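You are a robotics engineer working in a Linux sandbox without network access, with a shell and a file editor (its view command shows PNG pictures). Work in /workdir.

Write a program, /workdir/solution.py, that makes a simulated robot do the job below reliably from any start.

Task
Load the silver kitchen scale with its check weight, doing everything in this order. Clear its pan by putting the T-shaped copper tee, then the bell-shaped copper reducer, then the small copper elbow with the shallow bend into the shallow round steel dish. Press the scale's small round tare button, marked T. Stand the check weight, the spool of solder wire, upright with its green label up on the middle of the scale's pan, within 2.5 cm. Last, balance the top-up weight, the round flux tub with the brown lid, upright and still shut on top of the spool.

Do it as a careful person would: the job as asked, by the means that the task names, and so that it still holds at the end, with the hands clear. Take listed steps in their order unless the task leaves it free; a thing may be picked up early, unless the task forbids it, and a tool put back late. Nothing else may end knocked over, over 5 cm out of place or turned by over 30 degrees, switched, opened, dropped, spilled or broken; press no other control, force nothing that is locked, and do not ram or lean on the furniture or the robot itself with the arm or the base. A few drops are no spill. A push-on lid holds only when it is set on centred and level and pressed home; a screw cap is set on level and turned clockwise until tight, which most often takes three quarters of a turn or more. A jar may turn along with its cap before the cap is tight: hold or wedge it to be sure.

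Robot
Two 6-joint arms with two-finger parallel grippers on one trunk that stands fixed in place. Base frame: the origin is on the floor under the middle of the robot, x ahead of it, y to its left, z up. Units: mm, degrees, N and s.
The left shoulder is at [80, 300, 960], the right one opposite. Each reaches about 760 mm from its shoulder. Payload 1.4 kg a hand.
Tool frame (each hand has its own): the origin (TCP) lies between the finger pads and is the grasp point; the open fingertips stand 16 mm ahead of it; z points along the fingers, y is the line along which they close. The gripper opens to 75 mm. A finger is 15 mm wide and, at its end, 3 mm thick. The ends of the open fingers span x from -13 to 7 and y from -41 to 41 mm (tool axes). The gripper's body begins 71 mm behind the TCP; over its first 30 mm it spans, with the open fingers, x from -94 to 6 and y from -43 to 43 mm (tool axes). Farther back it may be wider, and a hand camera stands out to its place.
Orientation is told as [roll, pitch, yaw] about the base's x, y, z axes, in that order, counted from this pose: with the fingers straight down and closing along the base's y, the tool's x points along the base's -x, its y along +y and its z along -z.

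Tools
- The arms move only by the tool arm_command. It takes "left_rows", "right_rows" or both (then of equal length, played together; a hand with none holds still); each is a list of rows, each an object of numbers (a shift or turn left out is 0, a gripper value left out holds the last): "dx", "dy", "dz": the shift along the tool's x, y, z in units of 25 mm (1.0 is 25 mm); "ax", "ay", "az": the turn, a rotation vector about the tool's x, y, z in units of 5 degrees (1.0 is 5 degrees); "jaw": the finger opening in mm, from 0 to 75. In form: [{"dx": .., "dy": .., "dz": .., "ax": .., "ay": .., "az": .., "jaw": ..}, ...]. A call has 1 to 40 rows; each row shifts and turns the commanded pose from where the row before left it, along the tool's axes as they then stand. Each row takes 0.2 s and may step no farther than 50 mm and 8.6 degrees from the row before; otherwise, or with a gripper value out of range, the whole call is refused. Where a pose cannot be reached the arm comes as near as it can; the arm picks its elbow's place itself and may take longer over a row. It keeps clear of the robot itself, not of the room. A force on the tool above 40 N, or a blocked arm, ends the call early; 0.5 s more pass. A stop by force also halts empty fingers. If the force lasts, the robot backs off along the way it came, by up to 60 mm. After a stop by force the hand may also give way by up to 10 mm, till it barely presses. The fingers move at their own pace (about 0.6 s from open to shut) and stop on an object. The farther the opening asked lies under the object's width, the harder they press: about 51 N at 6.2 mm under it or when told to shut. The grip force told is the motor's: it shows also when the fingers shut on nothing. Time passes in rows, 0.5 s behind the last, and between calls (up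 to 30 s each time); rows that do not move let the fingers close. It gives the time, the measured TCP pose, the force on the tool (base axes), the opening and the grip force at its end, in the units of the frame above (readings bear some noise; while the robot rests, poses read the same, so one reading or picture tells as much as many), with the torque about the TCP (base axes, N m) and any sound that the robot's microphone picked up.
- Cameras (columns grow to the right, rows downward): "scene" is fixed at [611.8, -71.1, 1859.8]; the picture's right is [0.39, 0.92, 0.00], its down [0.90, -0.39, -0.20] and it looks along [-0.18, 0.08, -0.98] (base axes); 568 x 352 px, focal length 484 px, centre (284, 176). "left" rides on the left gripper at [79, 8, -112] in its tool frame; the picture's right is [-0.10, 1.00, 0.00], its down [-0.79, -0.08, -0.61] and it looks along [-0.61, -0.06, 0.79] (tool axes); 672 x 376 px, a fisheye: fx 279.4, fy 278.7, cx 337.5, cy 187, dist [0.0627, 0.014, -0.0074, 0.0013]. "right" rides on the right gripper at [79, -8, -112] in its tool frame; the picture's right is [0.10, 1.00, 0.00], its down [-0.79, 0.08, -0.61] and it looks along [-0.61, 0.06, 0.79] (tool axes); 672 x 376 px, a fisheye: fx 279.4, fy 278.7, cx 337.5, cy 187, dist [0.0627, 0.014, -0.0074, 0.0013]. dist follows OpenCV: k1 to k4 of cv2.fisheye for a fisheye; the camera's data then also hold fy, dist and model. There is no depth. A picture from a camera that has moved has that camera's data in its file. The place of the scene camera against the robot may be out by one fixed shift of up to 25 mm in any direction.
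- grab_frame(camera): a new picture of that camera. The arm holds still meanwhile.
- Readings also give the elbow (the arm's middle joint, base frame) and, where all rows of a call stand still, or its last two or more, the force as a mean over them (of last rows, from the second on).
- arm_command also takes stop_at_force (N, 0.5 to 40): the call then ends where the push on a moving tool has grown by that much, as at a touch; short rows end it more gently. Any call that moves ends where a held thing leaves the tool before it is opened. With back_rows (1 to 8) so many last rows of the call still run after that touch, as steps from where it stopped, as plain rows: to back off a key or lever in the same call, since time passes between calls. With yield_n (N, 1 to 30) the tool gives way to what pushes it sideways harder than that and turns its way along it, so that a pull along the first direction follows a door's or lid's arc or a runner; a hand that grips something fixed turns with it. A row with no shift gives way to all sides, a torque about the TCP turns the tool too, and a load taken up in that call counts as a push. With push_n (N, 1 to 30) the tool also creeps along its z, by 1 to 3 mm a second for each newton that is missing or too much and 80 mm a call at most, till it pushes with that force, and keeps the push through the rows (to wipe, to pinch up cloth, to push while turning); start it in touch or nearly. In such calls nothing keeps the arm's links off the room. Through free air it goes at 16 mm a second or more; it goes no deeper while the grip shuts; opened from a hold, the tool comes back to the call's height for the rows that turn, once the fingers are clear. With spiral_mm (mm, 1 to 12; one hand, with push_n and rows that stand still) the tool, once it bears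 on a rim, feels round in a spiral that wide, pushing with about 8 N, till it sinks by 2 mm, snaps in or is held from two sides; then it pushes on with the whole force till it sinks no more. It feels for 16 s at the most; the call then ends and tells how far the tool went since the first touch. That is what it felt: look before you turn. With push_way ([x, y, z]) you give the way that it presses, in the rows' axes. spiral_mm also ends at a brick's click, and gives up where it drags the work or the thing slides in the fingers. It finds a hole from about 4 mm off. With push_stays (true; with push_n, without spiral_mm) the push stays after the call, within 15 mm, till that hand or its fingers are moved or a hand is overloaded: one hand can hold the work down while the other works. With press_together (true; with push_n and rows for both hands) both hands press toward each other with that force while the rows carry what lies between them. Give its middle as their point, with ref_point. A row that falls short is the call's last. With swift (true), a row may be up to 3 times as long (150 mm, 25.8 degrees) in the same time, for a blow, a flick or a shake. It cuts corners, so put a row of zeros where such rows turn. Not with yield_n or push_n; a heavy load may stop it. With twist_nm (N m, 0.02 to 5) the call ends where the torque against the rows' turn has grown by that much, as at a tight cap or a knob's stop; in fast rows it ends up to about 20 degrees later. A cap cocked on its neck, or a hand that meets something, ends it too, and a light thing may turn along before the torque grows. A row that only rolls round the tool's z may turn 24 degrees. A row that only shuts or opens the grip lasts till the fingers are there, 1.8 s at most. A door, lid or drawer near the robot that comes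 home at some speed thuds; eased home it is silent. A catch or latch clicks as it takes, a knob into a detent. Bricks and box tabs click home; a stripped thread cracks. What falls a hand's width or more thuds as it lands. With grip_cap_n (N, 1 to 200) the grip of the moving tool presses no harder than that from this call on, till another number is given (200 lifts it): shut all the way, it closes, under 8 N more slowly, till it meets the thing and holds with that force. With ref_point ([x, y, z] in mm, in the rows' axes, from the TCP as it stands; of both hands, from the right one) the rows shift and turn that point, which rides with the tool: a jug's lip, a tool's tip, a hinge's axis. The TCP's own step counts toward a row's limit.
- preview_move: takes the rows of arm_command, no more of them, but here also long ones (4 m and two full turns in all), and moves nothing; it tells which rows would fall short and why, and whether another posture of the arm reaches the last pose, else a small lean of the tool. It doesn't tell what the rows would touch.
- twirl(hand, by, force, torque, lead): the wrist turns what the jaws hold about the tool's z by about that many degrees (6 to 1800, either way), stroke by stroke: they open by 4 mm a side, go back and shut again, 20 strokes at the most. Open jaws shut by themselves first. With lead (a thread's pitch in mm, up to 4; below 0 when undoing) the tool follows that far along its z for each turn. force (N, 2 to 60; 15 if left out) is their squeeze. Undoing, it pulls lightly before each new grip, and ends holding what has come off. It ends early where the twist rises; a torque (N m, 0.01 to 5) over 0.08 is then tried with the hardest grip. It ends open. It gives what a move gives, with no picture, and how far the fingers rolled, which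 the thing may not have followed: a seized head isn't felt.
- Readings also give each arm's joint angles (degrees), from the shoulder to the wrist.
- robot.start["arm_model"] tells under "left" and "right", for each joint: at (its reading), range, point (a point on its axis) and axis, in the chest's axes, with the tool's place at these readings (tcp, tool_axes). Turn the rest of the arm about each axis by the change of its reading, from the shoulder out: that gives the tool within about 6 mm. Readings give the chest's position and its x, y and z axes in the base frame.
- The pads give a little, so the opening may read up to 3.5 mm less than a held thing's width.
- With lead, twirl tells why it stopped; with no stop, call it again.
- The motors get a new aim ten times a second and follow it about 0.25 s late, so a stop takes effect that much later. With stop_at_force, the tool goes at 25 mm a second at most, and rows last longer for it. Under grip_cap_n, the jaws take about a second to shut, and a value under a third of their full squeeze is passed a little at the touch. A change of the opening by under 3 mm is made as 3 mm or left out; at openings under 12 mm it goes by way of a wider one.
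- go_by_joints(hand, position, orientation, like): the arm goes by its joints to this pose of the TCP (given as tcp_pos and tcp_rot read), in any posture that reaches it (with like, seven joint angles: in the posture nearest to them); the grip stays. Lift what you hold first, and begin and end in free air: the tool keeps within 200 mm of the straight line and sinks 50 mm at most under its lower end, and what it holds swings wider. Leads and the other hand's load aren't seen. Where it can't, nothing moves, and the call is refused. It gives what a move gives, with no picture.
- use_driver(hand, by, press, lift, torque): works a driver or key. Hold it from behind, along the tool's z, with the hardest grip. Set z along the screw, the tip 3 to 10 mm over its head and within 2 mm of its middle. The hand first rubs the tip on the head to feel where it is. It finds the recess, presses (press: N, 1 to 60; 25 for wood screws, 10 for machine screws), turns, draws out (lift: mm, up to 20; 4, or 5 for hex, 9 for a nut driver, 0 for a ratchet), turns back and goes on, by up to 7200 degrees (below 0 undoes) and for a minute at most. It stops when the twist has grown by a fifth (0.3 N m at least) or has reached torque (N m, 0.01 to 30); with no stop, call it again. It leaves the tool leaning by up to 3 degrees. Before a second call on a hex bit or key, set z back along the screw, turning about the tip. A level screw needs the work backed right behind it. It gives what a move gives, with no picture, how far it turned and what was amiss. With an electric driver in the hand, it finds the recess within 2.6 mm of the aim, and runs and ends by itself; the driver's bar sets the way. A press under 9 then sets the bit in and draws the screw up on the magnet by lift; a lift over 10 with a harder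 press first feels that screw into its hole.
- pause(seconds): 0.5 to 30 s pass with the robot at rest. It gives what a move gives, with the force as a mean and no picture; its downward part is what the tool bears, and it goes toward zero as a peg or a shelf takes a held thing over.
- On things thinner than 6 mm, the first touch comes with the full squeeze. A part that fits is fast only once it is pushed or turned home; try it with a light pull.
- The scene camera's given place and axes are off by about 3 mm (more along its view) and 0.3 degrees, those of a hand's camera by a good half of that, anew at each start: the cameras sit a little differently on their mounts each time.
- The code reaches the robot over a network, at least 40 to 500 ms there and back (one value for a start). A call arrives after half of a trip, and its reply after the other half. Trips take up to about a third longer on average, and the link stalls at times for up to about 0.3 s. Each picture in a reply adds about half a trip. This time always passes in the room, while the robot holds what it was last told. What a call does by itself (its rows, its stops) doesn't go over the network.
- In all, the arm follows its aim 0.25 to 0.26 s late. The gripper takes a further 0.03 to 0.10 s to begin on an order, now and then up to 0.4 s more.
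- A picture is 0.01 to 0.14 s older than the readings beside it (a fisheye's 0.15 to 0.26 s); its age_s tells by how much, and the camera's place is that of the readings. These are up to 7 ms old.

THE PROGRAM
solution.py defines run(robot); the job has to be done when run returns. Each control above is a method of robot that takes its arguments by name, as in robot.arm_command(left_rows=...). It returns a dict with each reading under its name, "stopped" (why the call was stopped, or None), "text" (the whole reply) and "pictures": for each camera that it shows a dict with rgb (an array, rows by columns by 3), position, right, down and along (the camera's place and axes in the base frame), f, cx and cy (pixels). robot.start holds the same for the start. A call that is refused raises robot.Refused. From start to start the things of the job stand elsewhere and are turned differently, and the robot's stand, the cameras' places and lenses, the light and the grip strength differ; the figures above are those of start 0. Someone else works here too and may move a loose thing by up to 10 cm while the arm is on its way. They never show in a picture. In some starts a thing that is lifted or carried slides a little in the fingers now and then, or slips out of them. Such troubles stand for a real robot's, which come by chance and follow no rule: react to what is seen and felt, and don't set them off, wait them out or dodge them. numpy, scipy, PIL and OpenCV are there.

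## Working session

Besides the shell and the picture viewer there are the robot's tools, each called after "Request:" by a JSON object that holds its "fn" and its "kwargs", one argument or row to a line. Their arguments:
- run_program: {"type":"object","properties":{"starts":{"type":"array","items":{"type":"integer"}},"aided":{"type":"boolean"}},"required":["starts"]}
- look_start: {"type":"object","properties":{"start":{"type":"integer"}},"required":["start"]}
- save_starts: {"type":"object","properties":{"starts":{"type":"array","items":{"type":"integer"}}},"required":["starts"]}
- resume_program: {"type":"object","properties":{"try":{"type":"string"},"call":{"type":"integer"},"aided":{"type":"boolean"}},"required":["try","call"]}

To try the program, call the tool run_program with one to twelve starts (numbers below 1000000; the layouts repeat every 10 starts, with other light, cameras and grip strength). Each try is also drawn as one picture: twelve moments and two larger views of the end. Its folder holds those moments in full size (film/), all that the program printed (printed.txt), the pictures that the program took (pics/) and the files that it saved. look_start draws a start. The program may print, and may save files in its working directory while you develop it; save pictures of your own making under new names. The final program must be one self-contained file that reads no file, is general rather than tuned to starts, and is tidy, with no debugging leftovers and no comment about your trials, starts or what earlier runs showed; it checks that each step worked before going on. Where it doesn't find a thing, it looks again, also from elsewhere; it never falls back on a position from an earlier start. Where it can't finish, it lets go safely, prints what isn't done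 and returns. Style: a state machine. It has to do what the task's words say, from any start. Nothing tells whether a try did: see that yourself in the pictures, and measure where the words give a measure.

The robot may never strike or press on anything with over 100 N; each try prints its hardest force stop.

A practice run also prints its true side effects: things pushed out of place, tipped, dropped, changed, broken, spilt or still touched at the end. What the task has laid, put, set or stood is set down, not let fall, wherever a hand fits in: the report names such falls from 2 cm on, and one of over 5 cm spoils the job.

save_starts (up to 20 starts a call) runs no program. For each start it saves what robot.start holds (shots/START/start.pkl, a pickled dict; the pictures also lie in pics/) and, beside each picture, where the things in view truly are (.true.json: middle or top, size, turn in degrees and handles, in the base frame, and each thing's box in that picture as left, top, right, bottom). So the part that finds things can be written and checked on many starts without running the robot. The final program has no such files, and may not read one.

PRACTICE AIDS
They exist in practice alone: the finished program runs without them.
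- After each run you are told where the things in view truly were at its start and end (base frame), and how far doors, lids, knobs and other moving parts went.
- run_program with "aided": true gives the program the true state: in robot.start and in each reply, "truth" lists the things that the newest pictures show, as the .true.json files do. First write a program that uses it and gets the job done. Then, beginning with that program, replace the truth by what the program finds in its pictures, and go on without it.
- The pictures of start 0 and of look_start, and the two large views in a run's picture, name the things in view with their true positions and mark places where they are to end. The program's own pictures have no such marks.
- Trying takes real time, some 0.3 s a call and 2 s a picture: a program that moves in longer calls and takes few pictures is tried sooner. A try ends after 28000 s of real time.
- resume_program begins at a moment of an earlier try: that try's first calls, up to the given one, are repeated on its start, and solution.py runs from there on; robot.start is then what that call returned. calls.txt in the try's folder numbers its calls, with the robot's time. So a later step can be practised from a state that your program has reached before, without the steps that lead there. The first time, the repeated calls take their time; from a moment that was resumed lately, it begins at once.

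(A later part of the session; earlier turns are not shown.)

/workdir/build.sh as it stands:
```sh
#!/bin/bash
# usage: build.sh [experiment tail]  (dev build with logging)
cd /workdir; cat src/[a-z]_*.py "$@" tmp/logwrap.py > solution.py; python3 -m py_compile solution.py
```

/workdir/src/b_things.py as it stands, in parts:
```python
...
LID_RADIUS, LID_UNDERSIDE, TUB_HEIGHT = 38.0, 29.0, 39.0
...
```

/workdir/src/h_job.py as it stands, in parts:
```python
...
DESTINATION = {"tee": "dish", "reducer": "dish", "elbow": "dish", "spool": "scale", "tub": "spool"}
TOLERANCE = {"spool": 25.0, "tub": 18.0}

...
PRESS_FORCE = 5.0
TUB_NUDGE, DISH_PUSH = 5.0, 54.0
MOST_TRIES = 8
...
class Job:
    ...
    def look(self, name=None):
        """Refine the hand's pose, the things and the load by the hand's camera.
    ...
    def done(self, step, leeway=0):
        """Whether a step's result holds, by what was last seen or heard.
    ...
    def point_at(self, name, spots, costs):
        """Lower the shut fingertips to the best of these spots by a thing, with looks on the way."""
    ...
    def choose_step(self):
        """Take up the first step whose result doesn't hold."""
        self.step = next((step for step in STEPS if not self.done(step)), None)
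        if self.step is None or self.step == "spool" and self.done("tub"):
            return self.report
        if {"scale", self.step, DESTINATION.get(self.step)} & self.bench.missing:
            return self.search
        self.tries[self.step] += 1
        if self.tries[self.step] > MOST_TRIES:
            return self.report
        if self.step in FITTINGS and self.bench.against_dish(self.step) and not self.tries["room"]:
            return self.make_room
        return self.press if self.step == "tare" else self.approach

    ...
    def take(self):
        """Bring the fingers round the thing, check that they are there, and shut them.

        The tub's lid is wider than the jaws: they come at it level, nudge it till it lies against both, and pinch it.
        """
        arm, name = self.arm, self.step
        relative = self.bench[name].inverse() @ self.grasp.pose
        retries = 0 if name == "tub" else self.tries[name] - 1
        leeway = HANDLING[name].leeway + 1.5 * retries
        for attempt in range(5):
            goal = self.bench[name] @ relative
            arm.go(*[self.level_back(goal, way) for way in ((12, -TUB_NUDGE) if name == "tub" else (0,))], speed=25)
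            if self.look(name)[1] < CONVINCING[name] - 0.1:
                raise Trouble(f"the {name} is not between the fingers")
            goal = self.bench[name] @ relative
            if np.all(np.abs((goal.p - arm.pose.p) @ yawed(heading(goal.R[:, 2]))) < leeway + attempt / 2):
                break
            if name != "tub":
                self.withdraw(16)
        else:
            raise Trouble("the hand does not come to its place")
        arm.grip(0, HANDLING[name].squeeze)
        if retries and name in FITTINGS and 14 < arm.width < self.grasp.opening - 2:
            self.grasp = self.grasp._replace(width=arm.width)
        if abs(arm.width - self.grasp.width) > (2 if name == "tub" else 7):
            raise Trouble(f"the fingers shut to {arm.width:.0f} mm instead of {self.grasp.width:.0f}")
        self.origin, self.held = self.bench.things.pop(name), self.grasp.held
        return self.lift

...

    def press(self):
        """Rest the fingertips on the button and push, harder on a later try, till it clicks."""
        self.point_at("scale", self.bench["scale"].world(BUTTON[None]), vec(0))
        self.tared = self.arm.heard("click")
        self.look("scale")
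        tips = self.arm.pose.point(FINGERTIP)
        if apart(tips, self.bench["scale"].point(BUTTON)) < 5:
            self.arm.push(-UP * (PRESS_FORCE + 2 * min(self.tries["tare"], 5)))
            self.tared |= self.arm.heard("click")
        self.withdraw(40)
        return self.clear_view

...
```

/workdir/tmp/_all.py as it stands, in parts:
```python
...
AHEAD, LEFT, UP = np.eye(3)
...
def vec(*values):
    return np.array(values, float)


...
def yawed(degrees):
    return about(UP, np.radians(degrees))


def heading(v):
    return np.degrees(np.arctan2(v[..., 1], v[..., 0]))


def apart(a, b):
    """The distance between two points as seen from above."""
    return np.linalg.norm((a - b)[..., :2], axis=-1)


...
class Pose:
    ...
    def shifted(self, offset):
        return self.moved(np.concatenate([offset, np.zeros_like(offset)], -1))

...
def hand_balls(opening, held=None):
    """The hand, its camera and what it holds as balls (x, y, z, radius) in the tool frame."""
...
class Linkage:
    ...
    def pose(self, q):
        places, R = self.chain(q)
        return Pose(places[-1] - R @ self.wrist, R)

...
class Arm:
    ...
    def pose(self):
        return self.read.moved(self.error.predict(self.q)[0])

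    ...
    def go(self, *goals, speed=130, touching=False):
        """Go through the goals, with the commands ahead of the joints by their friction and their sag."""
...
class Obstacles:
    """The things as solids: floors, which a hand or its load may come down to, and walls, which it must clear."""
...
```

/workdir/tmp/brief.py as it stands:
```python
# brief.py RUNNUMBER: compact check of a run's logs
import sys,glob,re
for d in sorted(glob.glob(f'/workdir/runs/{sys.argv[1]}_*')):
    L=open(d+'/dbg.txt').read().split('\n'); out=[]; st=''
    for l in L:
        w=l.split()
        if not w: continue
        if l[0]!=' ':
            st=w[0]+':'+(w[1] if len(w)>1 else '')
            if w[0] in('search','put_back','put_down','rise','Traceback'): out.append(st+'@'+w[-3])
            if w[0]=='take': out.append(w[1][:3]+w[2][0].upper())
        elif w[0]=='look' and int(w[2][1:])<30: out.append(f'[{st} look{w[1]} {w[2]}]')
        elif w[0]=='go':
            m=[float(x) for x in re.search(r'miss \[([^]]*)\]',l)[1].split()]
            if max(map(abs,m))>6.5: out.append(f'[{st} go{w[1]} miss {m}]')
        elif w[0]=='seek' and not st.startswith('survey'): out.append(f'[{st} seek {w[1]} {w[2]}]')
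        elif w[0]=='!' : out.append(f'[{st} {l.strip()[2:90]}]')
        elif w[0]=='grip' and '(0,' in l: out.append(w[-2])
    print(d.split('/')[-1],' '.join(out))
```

```bash
cd /workdir; python3 tmp/brief.py 037; mkdir -p versions; cp solution.py versions/v037.py; rm -rf versions/src_037; cp -r src versions/src_037; awk '/^approach tub/{f=1} f' runs/037_start443/dbg.txt | cut -c1-200
```

```text
037_start440 teeL 39.0 [set_down:tee look18 s22] redL 45.1 elbL 18.6 [carry:elbow go53 miss [1.6, 0.0, 7.5]] [carry:elbow go55 miss [-1.2, 0.2, -6.6]] [press:tare 73 ['heard: click']] spoR 56.0 [set_down:spool go89 miss [0.6, -1.0, 7.1]] tubL 73.6
037_start441 teeL 38.9 [approach:reducer seek reducer 0.26] [approach:reducer seek reducer 0.45] redL 44.5 elbL 17.8 [press:tare 75 ['heard: click']] spoR 56.2 tubL 73.6
037_start442 teeL 38.9 redL 44.4 elbL 18.9 [press:tare look67 s28] [press:tare look70 s28] [press:tare 71 ['heard: click']] spoR 55.9 tubL 73.6
037_start443 teeL 39.1 redL 44.3 elbL 18.9 [set_down:elbow look56 s26] [press:tare 71 ['heard: click']] spoR 56.3 tubL 73.5 [let_go:tub go112 miss [6.2, -2.0, 9.4]] [let_go:tub go114 miss [9.0, -4.5, 17.1]] [let_go:tub go116 miss [2.6, -1.9, 8.2]]
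037_start444 teeL 38.8 redL 44.5 elbL 18.8 [press:tare 71 ['heard: click']] spoR 55.9 tubL 72.1 [lift:tub 103 ['stopped in row 8 (left hand): the held thing left the tool; the commanded pose is ] put_back:tub@104 tubL 73.6
037_start445 teeL 39.0 redL 44.6 elbL 18.6 [press:tare 76 ['heard: click']] spoR 55.8 tubL 73.4
037_start446 teeL 38.8 [approach:reducer seek reducer 0.59] [approach:reducer seek reducer 0.45] redL 44.8 elbL 15.0 [press:tare 73 ['heard: click']] spoR 55.2 tubR 73.6
037_start447 teeL 39.1 redL 44.3 elbL 18.0 [press:tare 71 ['heard: click']] spoR 56.1 tubL 73.8
037_start448 teeL 39.1 redL 44.4 elbL 18.2 [lift:elbow go51 miss [2.5, -1.4, 7.1]] [carry:elbow go53 miss [-0.5, 0.6, -8.0]] [press:tare 71 ['heard: click']] spoR 55.2 tubL 73.6
037_start449 teeL 39.2 redL 44.6 elbL 18.9 [press:tare 71 ['heard: click']] spoR 56.2 [set_down:spool go87 miss [3.6, 0.0, 7.3]] tubL 73.7
approach tub None call 96 t 233.0
    go 97 to [339.3 264.3 982. ] miss [-0.1  1.3  1. ] 0.6 ln43 w75.0 F [1.4 0.1 0.8]
    look 98 s144 err [-15.2  -5.7   4.5] [-0.8 -0.5  0. ] sca42/89 dis44/21 tub52/73 tee9/25 red69/43 elb0/7 spo44/50
    go 99 to [368.3 260.7 941.8] miss [ 0.8 -2.3 -0.5] 0.5 ln43 w75.0 F [0.3 0.2 1.5]
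    look 100 s123 err [-15.4  -4.8   4.9] [-0.7 -0.5  0.1] sca42/80 dis54/20 tub46/73 tee3/17 red69/38 spo48/28
take tub left call 100 t 241.2
    go 101 to [389.6 257.6 918.2] miss [-3.4  0.3 -2.8] 0.8 ln42 w75.0 F [-3.6  1.4 -1. ]
    look 102 s101 err [-15.9  -5.3   3.7] [-0.9 -0.5  0.2] sca40/71 dis46/20 tub51/63d3 tee8/5 red63/33 spo50/16
    grip 103 (0, 200) 73.5 56.8
lift tub left call 103 t 248.1
    go 104 to [385.9 257.3 938.2] miss [3.2 0.3 5. ] 1.1 ln43 w73.5 F [-0.8  0.3  2. ]
    look 105 s105 err [-16.   -5.    4.1] [-0.8 -0.5  0.1] sca40/75 dis31/17 tee14/5 red44/35 spo39/45 tub53/67d2
    held [ 4.  -2.4 -0.8] tilt 6
carry tub left call 105 t 250.8
    go 106 to [513.4  84.6 990.7] miss [ 2.  -1.6  1.1] 0.3 ln50 w73.5 F [-4.4  2.1 -3.3]
    look 107 s143 err [-14.   -3.1   3. ] [-0.6 -0.1 -0.1] sca50/30 dis72/22 tee24/30 red62/44 elb21/29 spo49/65d2 tub46/66
    held [ 1.4 -0.5 -0.3] tilt 6
set_down tub left call 107 t 256.1
    go 108 to [513.7  82.6 974.6] miss [-0.1 -0.2  1.5] 0.2 ln49 w73.5 F [0.3 0.9 0.5]
    look 109 s126 err [-14.   -3.2   2.9] [-0.6 -0.1 -0.1] sca43/37 dis63/20 tee22/29 red64/42 elb12/21 spo57/34 tub56/62d3
    held [2.2 2.  0. ] tilt 6
    go 110 to [513.7  82.3 974.1] miss [1.2 0.4 1.1] 0.3 ln50 w73.5 F [ 1.6 -1.3  2.5]
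let_go tub left call 110 t 261.4
    grip 111 (75.0,) 75.0 0.0
    go 112 to [498.6  90.8 961.7] miss [ 6.2 -2.   9.4] 2.3 ln52 w75.0 F [ 4.6 -2.3  1.3]
    look 113 s132 err [-14.4  -5.1   2.6] [-0.6 -0.2 -0.2] sca42/46 dis47/21 tee16/26 red66/42 elb1/12 spo56/37 tub58/78d4
    go 114 to [493.2  92.5 950.7] miss [ 9.  -4.5 17.1] 3.6 ln55 w75.0 F [ 3.9 -2.5  2.2]
    look 115 s120 err [-14.4  -5.9   2.9] [-0.5 -0.3 -0.2] sca39/51 dis39/20 tee9/24 red66/41 elb0/7 spo58/37 tub52/78d5
    go 116 to [488.2  94.4 942.1] miss [ 2.6 -1.9  8.2] 1.7 ln57 w75.0 F [ 4.1 -2.3  0.3]
    look 117 s137 err [-14.3  -6.    2.8] [-0.5 -0.2 -0.1] sca34/80 dis52/21 tee14/18 red71/30 spo60/48 tub45/81d3
    go 118 to [461.1 107.6 982.2] miss [ 0.9 -0.1  3.7] 0.6 ln57 w75.0 F [ 3.1 -1.9  0.3]
    look 119 s152 err [-15.1  -5.9   3.3] [-0.5 -0.3 -0.2] sca37/71 dis45/33 tee14/26 red74/40 elb1/8 spo56/35 tub68/76
clear_view tub left call 119 t 275.6
    go 120 to [ 276.6  424.8 1050. ] miss [-2.4 -1.1 -0.6] 0.2 ln15 w38.0 F [-2.2 -2.7 -2.6]
survey tub None call 120 t 281.8
    seek scale 0.56 [501.7  65.6 891.8] 0 1
    seek dish 0.80 [646.9 256.9 891.8] 0 1
    seek tub 0.60 [518.1  79.5 951.8] 0 1
    seek reducer 0.70 [653.5 236.3 904.8] 0 1
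    seek tee 0.55 [660.8 283.1 916.8] 6 1
    seek elbow 0.66 [614.9 259.7 913.6] -19 1
report None None call 121 t 281.8
```

View /workdir/runs/037_start443/film.png

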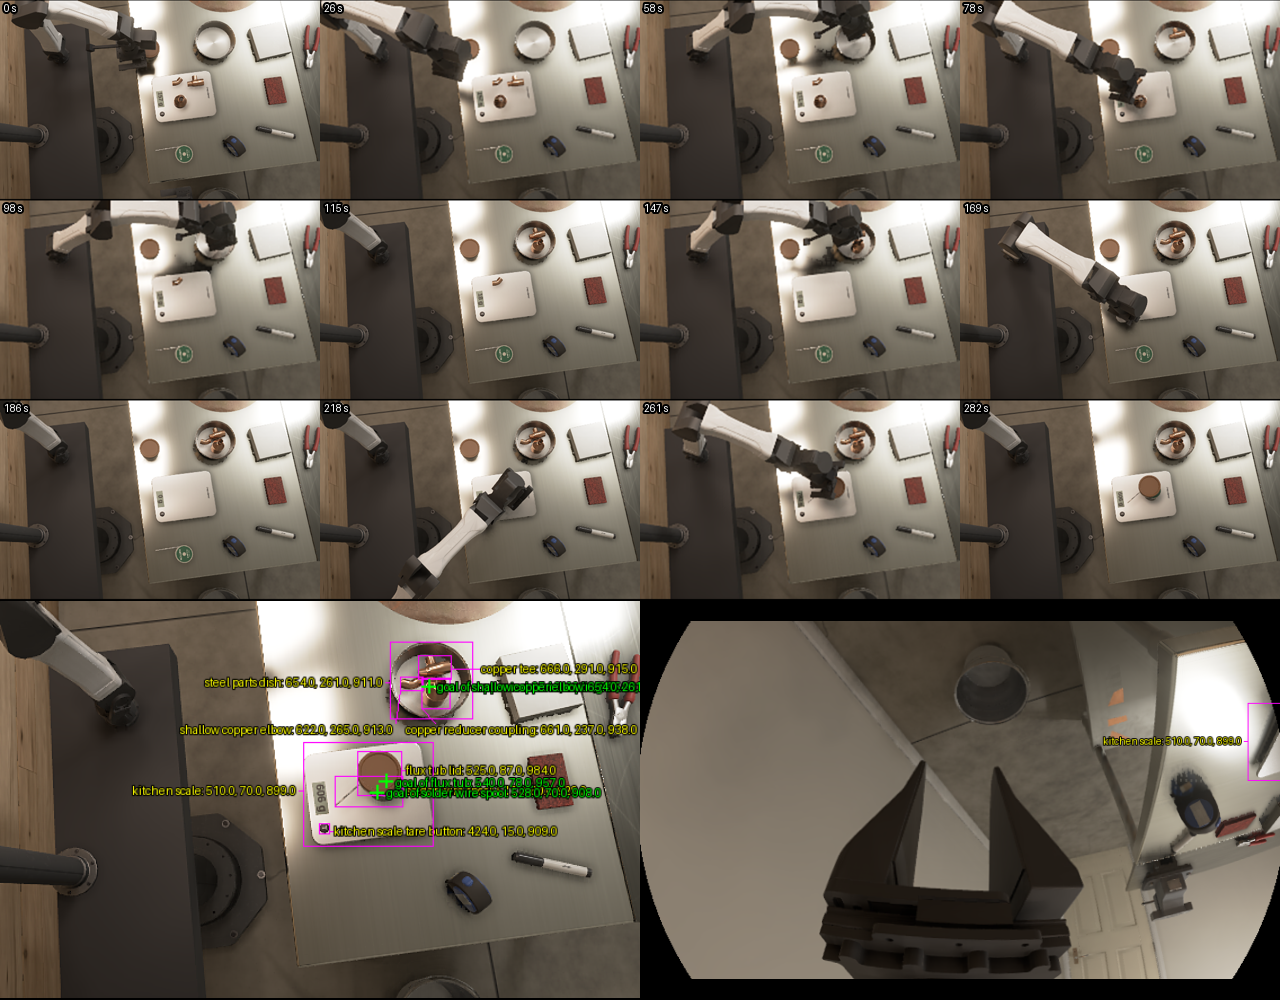

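```bash
cd /workdir && ls runs/037_start443 | head -20; for d in runs/03[2-7]_*; do echo -n "$(basename $d) "; awk '/^let_go tub/{f=1} /^clear_view/{f=0} f&&/ go /' $d/dbg.txt 2>/dev/null| sed -E 's/.*miss (\[[^]]*\]).*/\1/' | tr '\n' ' '; echo; done | cut -c1-170
```

```text
calls.txt
dbg.txt
film
film.png
log.pkl
looks.pkl
pics
printed.txt
solution.py
032_start310 
032_start311 
032_start312 
032_start313 
032_start316 
032_start317 
033_start320 
033_start321 
033_start322 
033_start325 
033_start326 
033_start329 
034_start420 [ 1.2  0.9 -0.9] [0.2 0.6 0.1] 
034_start421 [ 1.7 -1.3  0.7] [ 1.4 -0.3  1.1] 
034_start422 [-0.3 -0.3  0.5] [-0.3 -1.3  0.7] 
034_start423 [0.9 0.5 1.6] [ 1.  -0.4  1. ] 
034_start424 [ 0.4 -1.   0.8] [-1.4  1.4 -0.3] 
034_start425 [ 1.8 -0.6 -0.2] [ 1.  -1.6  1.2] 
035_start426 
035_start427 
035_start428 
035_start429 
036_start430 [ 0.7 -1.5  0.8] [-1.1 -0.5 -0.2] 
036_start431 [ 0.4 -0.9  0.3] [ 0.6 -0.4 -0.2] 
036_start432 
036_start433 [1.3 0.1 1.4] [-0.7  1.3 -3. ] 
036_start434 [1.  1.1 2.2] [-2.3  0.6 -2.2] 
036_start435 [-0.2 -0.7  0.4] [ 0.9 -1.7 -0.6] 
036_start436 [-0.  -0.7  0.6] [ 1.5 -0.8  0.9] 
036_start437 [ 0.7 -1.6 -1.2] [ 0.8 -2.2 -0.2] 
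036_start438 [0.7 1.  0.8] [1.4 1.1 1.1] 
036_start439 [-0.4  0.4 -1.1] [-0.   0.8 -1. ] 
037_start440 [1.  0.3 0.4] [1.1 0.2 1. ] 
037_start441 [-0.1 -1.   1.7] [ 0.1 -0.7 -0.1] 
037_start442 [ 0.3 -1.   2.9] [-0.8 -1.1  2.5] 
037_start443 [ 6.2 -2.   9.4] [ 9.  -4.5 17.1] [ 2.6 -1.9  8.2] [ 0.9 -0.1  3.7] 
037_start444 [ 0.2 -1.4  0.4] [ 1.6 -1.4  0.3] 
037_start445 [-0.1 -0.2  1.4] [ 0.  -0.4  1.1] 
037_start446 [0.6 1.2 1.7] [1.3 0.4 2.1] 
037_start447 [ 0.9 -0.8  0.6] [-1.  -2.6 -1.4] 
037_start448 [ 1.  -0.2 -0.6] [ 0.7 -0.6 -1.2] 
037_start449 [ 1.2 -0.4  0.6] [ 0.4  0.3 -0.4] 
```

```bash
cd /workdir && cat src/b_things.py | sed -n 95,200p; cat src/d_hand.py
```

```text
    """The sloping wall of the dish."""

    foot, brim = vec(DISH_FLOOR, DISH_BASE), vec(DISH_RIM - 1.5, DISH_DEPTH - 1.5)

    def distance(self, points):
        offset = np.stack([np.hypot(points[..., 0], points[..., 1]), points[..., 2]], -1) - self.foot
        slope = self.brim - self.foot
        share = np.clip(offset @ slope / (slope @ slope), -0.4, 1)
        return np.linalg.norm(offset - share[..., None] * slope, axis=-1) - 2


def box_distance(excess):
    return np.linalg.norm(np.maximum(excess, 0), axis=-1) + np.minimum(excess.max(axis=-1), 0)


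def upright(bottom, top, radius, top_radius=None, at=(0, 0)):
    return Cone((*at, bottom), (*at, top), radius, top_radius)


# The spool's loose end of wire, and the spool's middle without and with it.
WIRE_END = Cone((-10, 26.5, 37.5), (-95, 26.5, 37.5), 1.5)
SPOOL_MIDDLES = np.array([(0, 0, 21), (-33, 0, 21)], float)

# The parts of each thing in its own frame, hindmost first: kind of edge and shapes.
SHAPES = {
    "scale": [(ANY, [Plate((0, 0, SCALE_TOP - 2), 110, 85.5, 20, SCALE_TOP - 2)]),
              (SCREEN, [Plate((-86, 0, SCALE_TOP), 12, 30, 0.5)]),
              (DARK, [upright(SCALE_TOP, BUTTON[2] - 0.7, 8.7, at=BUTTON[:2])])],
    "dish": [(ANY, [upright(DISH_DEPTH - 3, DISH_DEPTH - 1, DISH_RIM)]),
             (BRIGHT, [upright(DISH_BASE - 0.1, DISH_BASE, DISH_FLOOR)])],
    "spool": [(ANY, [upright(0, 2.5, SPOOL_RADIUS)]), (ANY, [upright(2.5, SPOOL_HEIGHT - 2.5, COIL_RADIUS)]),
              (None, [WIRE_END]), (ANY, [upright(SPOOL_HEIGHT - 2.5, SPOOL_HEIGHT, SPOOL_RADIUS)]),
              (LABEL, [upright(SPOOL_HEIGHT, SPOOL_HEIGHT + 0.1, 25.5)])],
    "tub": [(ANY, [upright(0, LID_UNDERSIDE, 34)]),
            (WARM, [upright(LID_UNDERSIDE + 0.5, TUB_HEIGHT - 1.3, LID_RADIUS - 0.5)])],
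    "tee": [(WARM, [Cone((-9, 0, -0.4), (29, 0, 1.3), 12), Cone((-18, 0, -0.8), (-9, 0, -0.4), 8.3, 12),
                    Cone((-29, 0, -1.3), (-18, 0, -0.8), 8.3), Cone((-2, 0, 0), (-2, 26, -1.6), 9)])],
    "elbow": [(WARM, [Cone((-19.4, 0, 0), (0.5, 0, 0), 8.4), Cone((-0.4, -0.4, 0), (13.3, 13.3, 0), 8.4)])],
    "reducer": [(WARM, [upright(0, 31, 21.7), upright(31, 52, 21.7, 8.4), upright(52, 67.5, 8.4)]),
                (DARK, [Mouth((0, 0, 67.5), (0, 0, 67.6), 6.5)])],
}
FITTINGS = ("tee", "reducer", "elbow")

# The ways in which a thing can lie at rest: its axes, the height of its origin, and the step of its possible yaws.
STANDING = np.eye(3), 0, 360
RESTS = {"dish": [STANDING], "spool": [STANDING], "tub": [STANDING], "elbow": [(np.eye(3), 8.8, 15)],
         "reducer": [STANDING, (about(LEFT, np.pi / 2), 21.7, 15)],
         "tee": [(about(AHEAD, np.radians(roll)), 12, 15) for roll in (0, 180, 52, 128)]}


class Thing(Pose):
    """A thing of the job, with its pose in the frame of the scene camera."""

    def __init__(self, name, p, R=np.eye(3)):
        super().__init__(p, R)
        self.name, self.parts = name, SHAPES[name]
        self.shapes = [shape for _, shapes in self.parts for shape in shapes]

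    def at(self, pose):
        return Thing(self.name, pose.p, pose.R)

    def corners(self):
        return self.world(np.vstack([shape.corners for shape in self.shapes]))

    def skin(self):
        return self.world(np.vstack([shape.skin for shape in self.shapes]))

    def middle(self):
        return self.point(np.vstack([shape.corners for kind, shapes in self.parts if kind is not None
                                     for shape in shapes]).mean(axis=0))

    def anchor(self):
        """The point that is to come to the goal; the spool's lies between its two middles."""
        return self.point(vec(0.59, 0.41) @ SPOOL_MIDDLES) if self.name == "spool" else self.middle()

    def foot(self):
        return self.corners()[:, 2].min()

    def leans(self):
        return 0.3 < abs(self.R[2, 2]) < 0.8


# The hand and its camera

# Sections of a finger from tip to root: z, how far it reaches along -x, and its thickness.
FINGER = np.array([(16, 9, 3.5), (-14, 26, 9), (-57, 58, 27), (-72, 90, 27)], float)
FINGER_EDGE = 7.0
FINGERTIP = vec(FINGER_EDGE, 0, FINGER[0, 0])
FULL_OPENING = 75.0
HAND_CAMERA, CAMERA_FOOT = vec(82, 0, -116), vec(-10, 0, -135)


def fingers(opening, depths):
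    """Points round both fingers at these depths, in the tool frame."""
    sections = [(z, *(np.interp(-z, -FINGER[:, 0], FINGER[:, k]) for k in (1, 2))) for z in depths]
    return np.array([[(x, side * (opening / 2 + y), z) for z, back, thick in sections
                      for x in np.linspace(-back, FINGER_EDGE, 3) for y in (0, thick)] for side in (-1, 1)])


def hand_body():
    return np.column_stack(grid(np.linspace(-94, 6, 4), np.linspace(-43, 43, 4), (-67, -110, -150)))


def hand_balls(opening, held=None):
    """The hand, its camera and what it holds as balls (x, y, z, radius) in the tool frame."""
    groups = [(fingers(opening, [16, 11, 5, -2, -10, -20, -32, -45, -60]).reshape(-1, 3), 0), (hand_body(), 6),
              (np.linspace(HAND_CAMERA, CAMERA_FOOT, 6), 10), (HAND_CAMERA[None], 23)]
    if held:
        groups.append((held.skin(), 0))
    return np.vstack([np.column_stack([points, np.full(len(points), radius)]) for points, radius in groups])


def blind_spots(camera, hand, opening):
    """Mark where the gripper and the lens's dark border fill a hand camera's picture."""
    pieces = [finger for k in range(3) for finger in fingers(opening - 1, FINGER[k:k + 2, 0])]
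    for piece in pieces + [hand_body()]:
        paint(camera, camera.blind, hand.world(((piece[:, None] + piece) / 2).reshape(-1, 3)), 1)
    rows, columns = np.indices(camera.blind.shape)
    camera.blind[np.hypot(columns - camera.centre[0], rows - camera.centre[1]) > 1.16 * camera.f[0]] = 1


def coarse_aim(camera, things, span):
    """Turns of the camera, up to span degrees, that bring the outlines nearest to edges of their kind."""
    outline = Outline(camera, things)
    sure = outline.kind != ANY
    if sure.sum() < 10:
        return [np.eye(3)]
    step = max(span / 9, 0.4)
    kinds = outline.kind[sure]
    slopes = []
    for weights in EDGE_CUES[:ANY]:
        cue = cv2.GaussianBlur((camera.cues @ weights).astype(np.float32), (0, 0), 1.0)
        slope = -np.dstack(np.gradient(cue)[::-1]) * 2.5
        slope *= np.linalg.norm(slope, axis=2, keepdims=True) / (1 + np.sum(slope * slope, axis=2, keepdims=True))
        slope[camera.blind > 0] = 0
        slopes.append(cv2.GaussianBlur(slope, (0, 0), 2.0 * step))
    angles = np.arange(-span, span + 1e-6, step)
    turns = Rotation.from_rotvec([(a, b, c) for a in angles for b in angles for c in angles[1::2]], degrees=True)
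    sight = (outline.points[sure] - camera.p) @ camera.R
    score = np.zeros(len(turns))
    for kind in set(kinds):
        own = np.flatnonzero(kinds == kind)
        share = np.ceil(len(own) / 60)
        own = own[::int(share)]
        uv = camera.lens(sight[own] @ turns.as_matrix())
        score += np.sqrt(share) * np.einsum("tnk,nk->t", camera.colours(uv, slopes[kind]), outline.normal[sure][own])
    best, vectors = [], turns.as_rotvec(degrees=True)
    for _ in range(3):
        k = int(np.argmax(score))
        best.append(turns[k].as_matrix())
        score[np.linalg.norm((vectors - vectors[k]) * vec(1, 1, 0.5), axis=1) < 2.5 * step] = -np.inf
    return best
```

```bash
cd /workdir && for d in runs/0[23][0-9]_*; do [ -f $d/dbg.txt ] && awk -v n=$(basename $d) '/^take tub/{f=1} /^lift|^put_back|^clear|^recover/{f=0} f&&/grip .*\(0,/{printf "%s:%s ", substr(n,1,3) substr(n,10), $(NF-1)}' $d/dbg.txt; done; echo; awk '/^approach tub/{f=1} f' runs/037_start444/dbg.txt | cut -c1-200 | head -40; grep -h "left the tool" runs/0[23]*/printed.txt | sed -E 's/stopped in row.*//' | sort | uniq -c
```

```text
0221:73.7 0222:73.9 0227:72.6 026106:73.3 026109:73.8 026140:73.6 027103:73.5 027104:73.7 027105:73.5 027108:73.4 027140:73.6 028200:73.6 028201:73.3 028202:73.6 028203:74.0 028206:73.1 029204:73.9 029205:73.6 029207:73.6 029208:73.7 029209:73.9 029216:73.5 029217:73.6 029218:73.7 030301:73.8 030301:73.4 030307:73.5 031400:73.8 031401:73.7 031402:73.8 031403:73.3 031409:73.6 031419:73.6 034420:73.6 034421:73.8 034422:74.0 034423:73.6 034424:73.7 034425:73.4 035426:73.5 035427:73.6 035427:8.7 035428:73.8 035429:73.8 036430:73.8 036431:73.5 036433:73.6 036434:73.4 036435:73.5 036436:73.5 036437:73.4 036438:73.3 036439:73.6 037440:73.6 037441:73.6 037442:73.6 037443:73.5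 037444:72.1 037444:73.6 037445:73.4 037446:73.6 037447:73.8 037448:73.6 037449:73.7 
approach tub None call 95 t 227.0
    go 96 to [362.1 238.8 990.2] miss [0.4 1.4 0.7] 0.5 ln43 w74.5 F [-0.2  1.3  2. ]
    look 97 s159 err [ 7.9 17.6 13.2] [-0.7 -1.3 -1.2] sca45/90 dis63/25 tub51/73 tee42/25 red69/42 elb2/29 spo45/34
    go 98 to [390.1 233.2 949.9] miss [1.1 0.6 0. ] 0.2 ln43 w74.5 F [ 0.7 -1.8  1.3]
    look 99 s137 err [ 7.  17.5 13.4] [-0.5 -1.3 -1.3] sca45/83 dis77/15 tub51/74 tee16/18 red70/40 spo53/17
take tub left call 99 t 235.4
    go 100 to [411.3 228.9 926.4] miss [-0.4 -0.5  0.2] 0.3 ln43 w74.6 F [-1.6  0.5  1.2]
    look 101 s95 err [ 6.1 17.8 12.3] [-0.8 -1.5 -1.2] sca40/71 dis61/17 tub41/64d3 tee6/9 red68/30 spo53/12
    grip 102 (0, 200) 72.1 58.6
lift tub left call 102 t 242.1
    ! 103 ['stopped in row 8 (left hand): the held thing left the tool; the commanded pose is now the measured one']
put_back tub left call 104 t 245.1
open_hand tub left call 104 t 245.1
    go 105 to [ 388.3  231.5 1000.5] miss [-1.8 -2.1  3.8] 0.6 ln46 w0.0 F [-0.7  1.9 -1.3]
clear_view tub left call 105 t 247.6
    go 106 to [ 276.5  424.9 1049.9] miss [ 0.  -0.7 -3.2] 0.3 ln15 w37.9 F [-1.4 -2.5 -3.5]
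survey tub None call 106 t 251.8
    seek scale 0.71 [523.3  38.5 899.9] 0 1
    seek dish 0.81 [574.4 234.8 899.9] 0 1
    seek reducer 0.85 [584.8 204.9 912.9] 0 1
    seek tee 0.78 [591.  250.7 924.9] -4 1
    seek elbow 0.83 [546.7 219.8 921.7] -11 1
    seek tub 0.55 [436.8 221.6 899.9] 0 1
    seek spool 0.70 [554.9  48.4 917.9] 33 1
approach tub None call 107 t 251.8
    go 108 to [376.4 234.1 990.2] miss [-0.5  2.1 -0.5] 0.3 ln43 w75.0 F [0.6 0.5 1. ]
    look 109 s163 err [ 6.9 17.4 12.8] [-0.7 -1.5 -1. ] sca43/90 dis67/25 tee39/26 red69/41 elb3/31 spo49/36 tub53/73
    go 110 to [403.4 228.2 949.9] miss [0.4 0.1 0.5] 0.2 ln43 w75.0 F [ 0.4 -0.4  1.4]
    look 111 s134 err [ 6.3 17.3 13.2] [-0.6 -1.4 -1.1] sca43/84 dis74/16 tee24/17 red71/39 elb3/6 spo41/19 tub52/74
take tub left call 111 t 260.5
    go 112 to [424.3 224.1 926.4] miss [-0.1  0.3 -1.2] 0.4 ln43 w75.0 F [-3.6  1.1  0.5]
    look 113 s95 err [ 5.6 18.2 12.7] [-0.8 -1.5 -1.2] sca39/70 dis65/15 tee12/5 red63/32 spo51/12 tub45/62d4
    grip 114 (0, 200) 73.6 56.8
lift tub left call 114 t 267.1
    go 115 to [424.5 224.3 948.8] miss [ 2.5 -1.1  2.1] 0.7 ln44 w73.6 F [-0.6 -0.5  0.4]
    look 116 s110 err [ 6.  18.8 12.7] [-0.7 -1.4 -1. ] sca42/73 dis58/7 red71/21 spo53/32 tub53/65d3
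    held [ 2.3 -2.8  0.8] tilt 0
carry tub left call 116 t 269.8
    go 117 to [537.9  59.4 999.6] miss [-1.9 -2.2 -0.8] 0.5 ln43 w73.6 F [-5.7  2.9 -3.6]
    look 118 s143 err [10.9 21.4 11.6] [-0.6 -1.  -1.4] sca46/39 dis74/18 red61/33 spo55/56 tub62/66d2
      3 Trouble in carry (reducer): 
      1 Trouble in carry (spool): 
      2 Trouble in carry (tee): 
      3 Trouble in lift (reducer): 
      4 Trouble in lift (spool): 
      5 Trouble in lift (tee): 
      1 Trouble in lift (tub): 
      1 Trouble in take (elbow): 
      1 Trouble in take (reducer): 
      1 Trouble in take (tee): 
```

```bash
cd /workdir && python3 - <<'EOF'
p='src/h_job.py'
s=open(p).read()
s=s.replace('''TOLERANCE = {"spool": 25.0, "tub": 18.0}''','''TOLERANCE = {"spool": 25.0, "tub": 24.0}''')
s=s.replace('''TUB_NUDGE, DISH_PUSH = 5.0, 54.0''','''TUB_NUDGE, TUB_OFF_CENTRE, DISH_PUSH = 5.0, 11.0, 54.0''')
s=s.replace('''        if self.step is None or self.step == "spool" and self.done("tub"):
            return self.report
''','''        if self.step is None or self.step == "spool" and self.done("tub"):
            centred = apart(self.bench["tub"].p, self.bench["spool"].p) < TUB_OFF_CENTRE
            return self.report if centred or self.tries["centre"] > 1 else self.centre_tub
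''')
s=s.replace('''(2 if name == "tub" else 7)''','''(1.5 if name == "tub" else 7)''')
s=s.replace('''    def press(self):
''','''    def centre_tub(self):
        """Nudge a tub that stands off the spool's middle toward it, with the shut fingertips."""
        self.tries["centre"] += 1
        tub, gaps = self.bench["tub"].p, np.arange(4, 30, 2)
        way = yawed(heading(self.bench["spool"].p - tub))[:, 0]
        self.point_at("tub", tub - np.outer(LID_RADIUS + gaps, way) + 4 * UP, 0.05 * gaps)
        self.look("tub")
        tub, spool = self.bench["tub"], self.bench["spool"]
        gap = Obstacles([tub], spool.p[2]).gaps(self.arm.pose, hand_balls(0))[1]
        way = yawed(heading(spool.p - tub.p))[:, 0]
        self.arm.go(self.arm.pose.shifted(way * (gap + apart(tub.p, spool.p))), speed=12, touching=True)
        self.arm.go(self.arm.pose.shifted(UP * 10 - way * 20), speed=30)
        self.look("tub")
        return self.clear_view

    def press(self):
''')
open(p,'w').write(s)
EOF
cat tmp/logwrap.py; cat tmp/ex_gap.py
cat > tmp/ex_off.py <<'EOF'


_spots_for = spots_for
_state = {"off": True}
def spots_for(bench, name):
    spots, support = _spots_for(bench, name)
    import inspect
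    if name == "tub" and inspect.stack()[1].function != "done":
        k = int(bench["dish"].p[0] * 7) % 5
        spots = spots - 16 * yawed(heading(spots[0] - vec(80, 300, 0)) + (k - 2) * 30)[:, 0]
    return spots, support
EOF
./build.sh tmp/ex_off.py
```

```text
import pickle as _pickle, time as _time, traceback as _tb
np.set_printoptions(precision=1, suppress=True, linewidth=200)
_dbg = open('dbg.txt', 'w'); _looks = []; _clock = [0]; _job = [None]
def _d(*a): print(*a, file=_dbg, flush=True)
class _Rec:
    def __init__(s, robot):
        s._r = robot; s.start = robot.start; s.Refused = robot.Refused; s.log = [('start', {}, robot.start)]
    def __getattr__(s, name):
        def f(**k):
            r = getattr(s._r, name)(**k); s.log.append((name, k, r)); _clock[0] = r.get('clock', _clock[0])
            extra = [l for l in r['text'].split('\n') if name == 'arm_command' and not l.startswith(('left', 'right', 'chest', 'clock', 'stops so'))]
            if extra: _d('    !', len(s.log) - 1, extra)
            return r
        return f
def _n(): return len(_job[0].robot.log) - 1
def _wrap(cls, name, after, before=None):
    f = getattr(cls, name)
    def g(s, *a, **k):
        if before: before(s, a, k)
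        try: r = f(s, *a, **k)
        except Exception as e:
            if cls is Job and not isinstance(e, Trouble): print('BUG', _tb.format_exc())
            raise
        after(s, r, a, k); return r
    g.__name__ = name; setattr(cls, name, g)
def _look(s, r, a, k):
    cam, fitted = r; o_ = Outline(cam, fitted); m, sh = o_.agreement(cam, len(fitted))
    _looks.append((_n(), s.side, cam.p, cam.R, [(t.name, t.p, t.R) for t in fitted], [(t.name, t.p, t.R) for t in a[0]], s.pose.p, s.pose.R))
    e = s.error.predict(s.q)[0]
    _d(f'    look {_n()} s{np.sum((m - 0.15) * sh * o_.expected):.0f} err', e[:3], np.degrees(e[3:]), ' '.join(f'{t.name[:3]}{x*100:.0f}/{y*100:.0f}' + (f'd{np.linalg.norm(t.p-o.p):.0f}' if np.linalg.norm(t.p-o.p) > 1.5 else '') for t, o, x, y in zip(fitted, a[0], m, sh) if y > .05))
_wrap(Arm, 'look', _look)
_wrap(Arm, 'go', lambda s, r, a, k: _d(f'    go {_n()} to', a[-1].p, 'miss', s.pose.p - a[-1].p, f'{np.degrees(np.linalg.norm(s.pose.twist_to(a[-1])[3:])):.1f} ln{np.degrees(np.arccos(-s.pose.R[2,2])):.0f} w{s.width} F', np.array(s.reply[s.side + '_ft_force'])))
_wrap(Arm, 'grip', lambda s, r, a, k: _d(f'    grip {_n()}', a, s.width, s.reply[s.side + '_grip_force']))
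_wrap(Bench, 'seek', lambda s, r, a, k: _d(f'    seek {a[1]} {r[0]:.2f}', r[1].p, round(heading(r[1].R[:, 0])), round(r[1].R[2, 2])))
_wrap(Job, 'follow_load', lambda s, r, a, k: _d('    held', s.load().middle() - s.held.at(s.arm.pose @ s.grasp.held).middle(), f'tilt {np.degrees(np.linalg.norm(turn_vector(s.held.R @ s.grasp.held.R.T))):.0f}'))
_lk = likeness
def likeness(*a):
    r = _lk(*a)
    if _tb.extract_stack(limit=3)[0].name == '<listcomp>' and _tb.extract_stack(limit=4)[0].name == 'confirm' and _tb.extract_stack(limit=2)[0].name == '<genexpr>': _d(f'      like {r:.2f}', a[1].p)
    return r
for _name, _f in list(vars(Job).items()):
    if _name in 'clear_view survey search approach take lift carry set_down let_go make_room press put_back put_down open_hand rise report'.split():
        _wrap(Job, _name, lambda *a: None, lambda s, a, k, _name=_name: _d(_name, s.step, s.arm and s.arm.side, 'call', _n(), 't', _clock[0]))
def run(robot):
    rec = _Rec(robot); job = _job[0] = Job(rec)
    try: job.run()
    except BaseException: _d(_tb.format_exc()); raise
    finally:
        for n, k, r in rec.log:
            for p in r.get('pictures', {}).values(): p['rgb'] = cv2.imencode('.png', np.ascontiguousarray(p['rgb']))[1]
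        _pickle.dump(rec.log, open('log.pkl', 'wb')); _pickle.dump(_looks, open('looks.pkl', 'wb'))


import random as _random
_rnd = _random.Random(); _dropped = set(); _carry = Job.carry
_which = _rnd.sample(FITTINGS, 2)
def carry(self):
    if self.step in _dropped or self.step not in _which:
        return _carry(self)
    _dropped.add(self.step)
    self.place = None
    above = self.plan_place()
    obstacles = Obstacles(self.bench.but(), self.bench["scale"].p[2])
    way = route(self.arm, above, hand_balls(self.arm.width, self.held), obstacles, 14)
    mids = [self.held.at(p @ self.held).middle() for p in way]
    ks = [k for k, m in enumerate(mids) if abs(self.bench["scale"].own(m)[1]) > 80 and apart(m, self.bench["dish"].p) > 68]
    k = _rnd.choice(ks or [len(way) // 2])
    self.arm.go(*way[:k + 1], speed=80)
    print("DROP", self.step, np.round(self.bench["scale"].own(self.load().middle())))
    self.arm.grip(min(self.arm.width + 14, 75))
    self.arm.width = 0
    raise Trouble("test drop")
Job.carry = carry
for _k in ("tare", "spool", "tub"): del STEPS[_k]
```

```bash
cd /workdir && sed -i 's/make_room press put_back/make_room centre_tub press put_back/' tmp/logwrap.py && ./build.sh tmp/ex_off.py
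```

```text
(no output)
```

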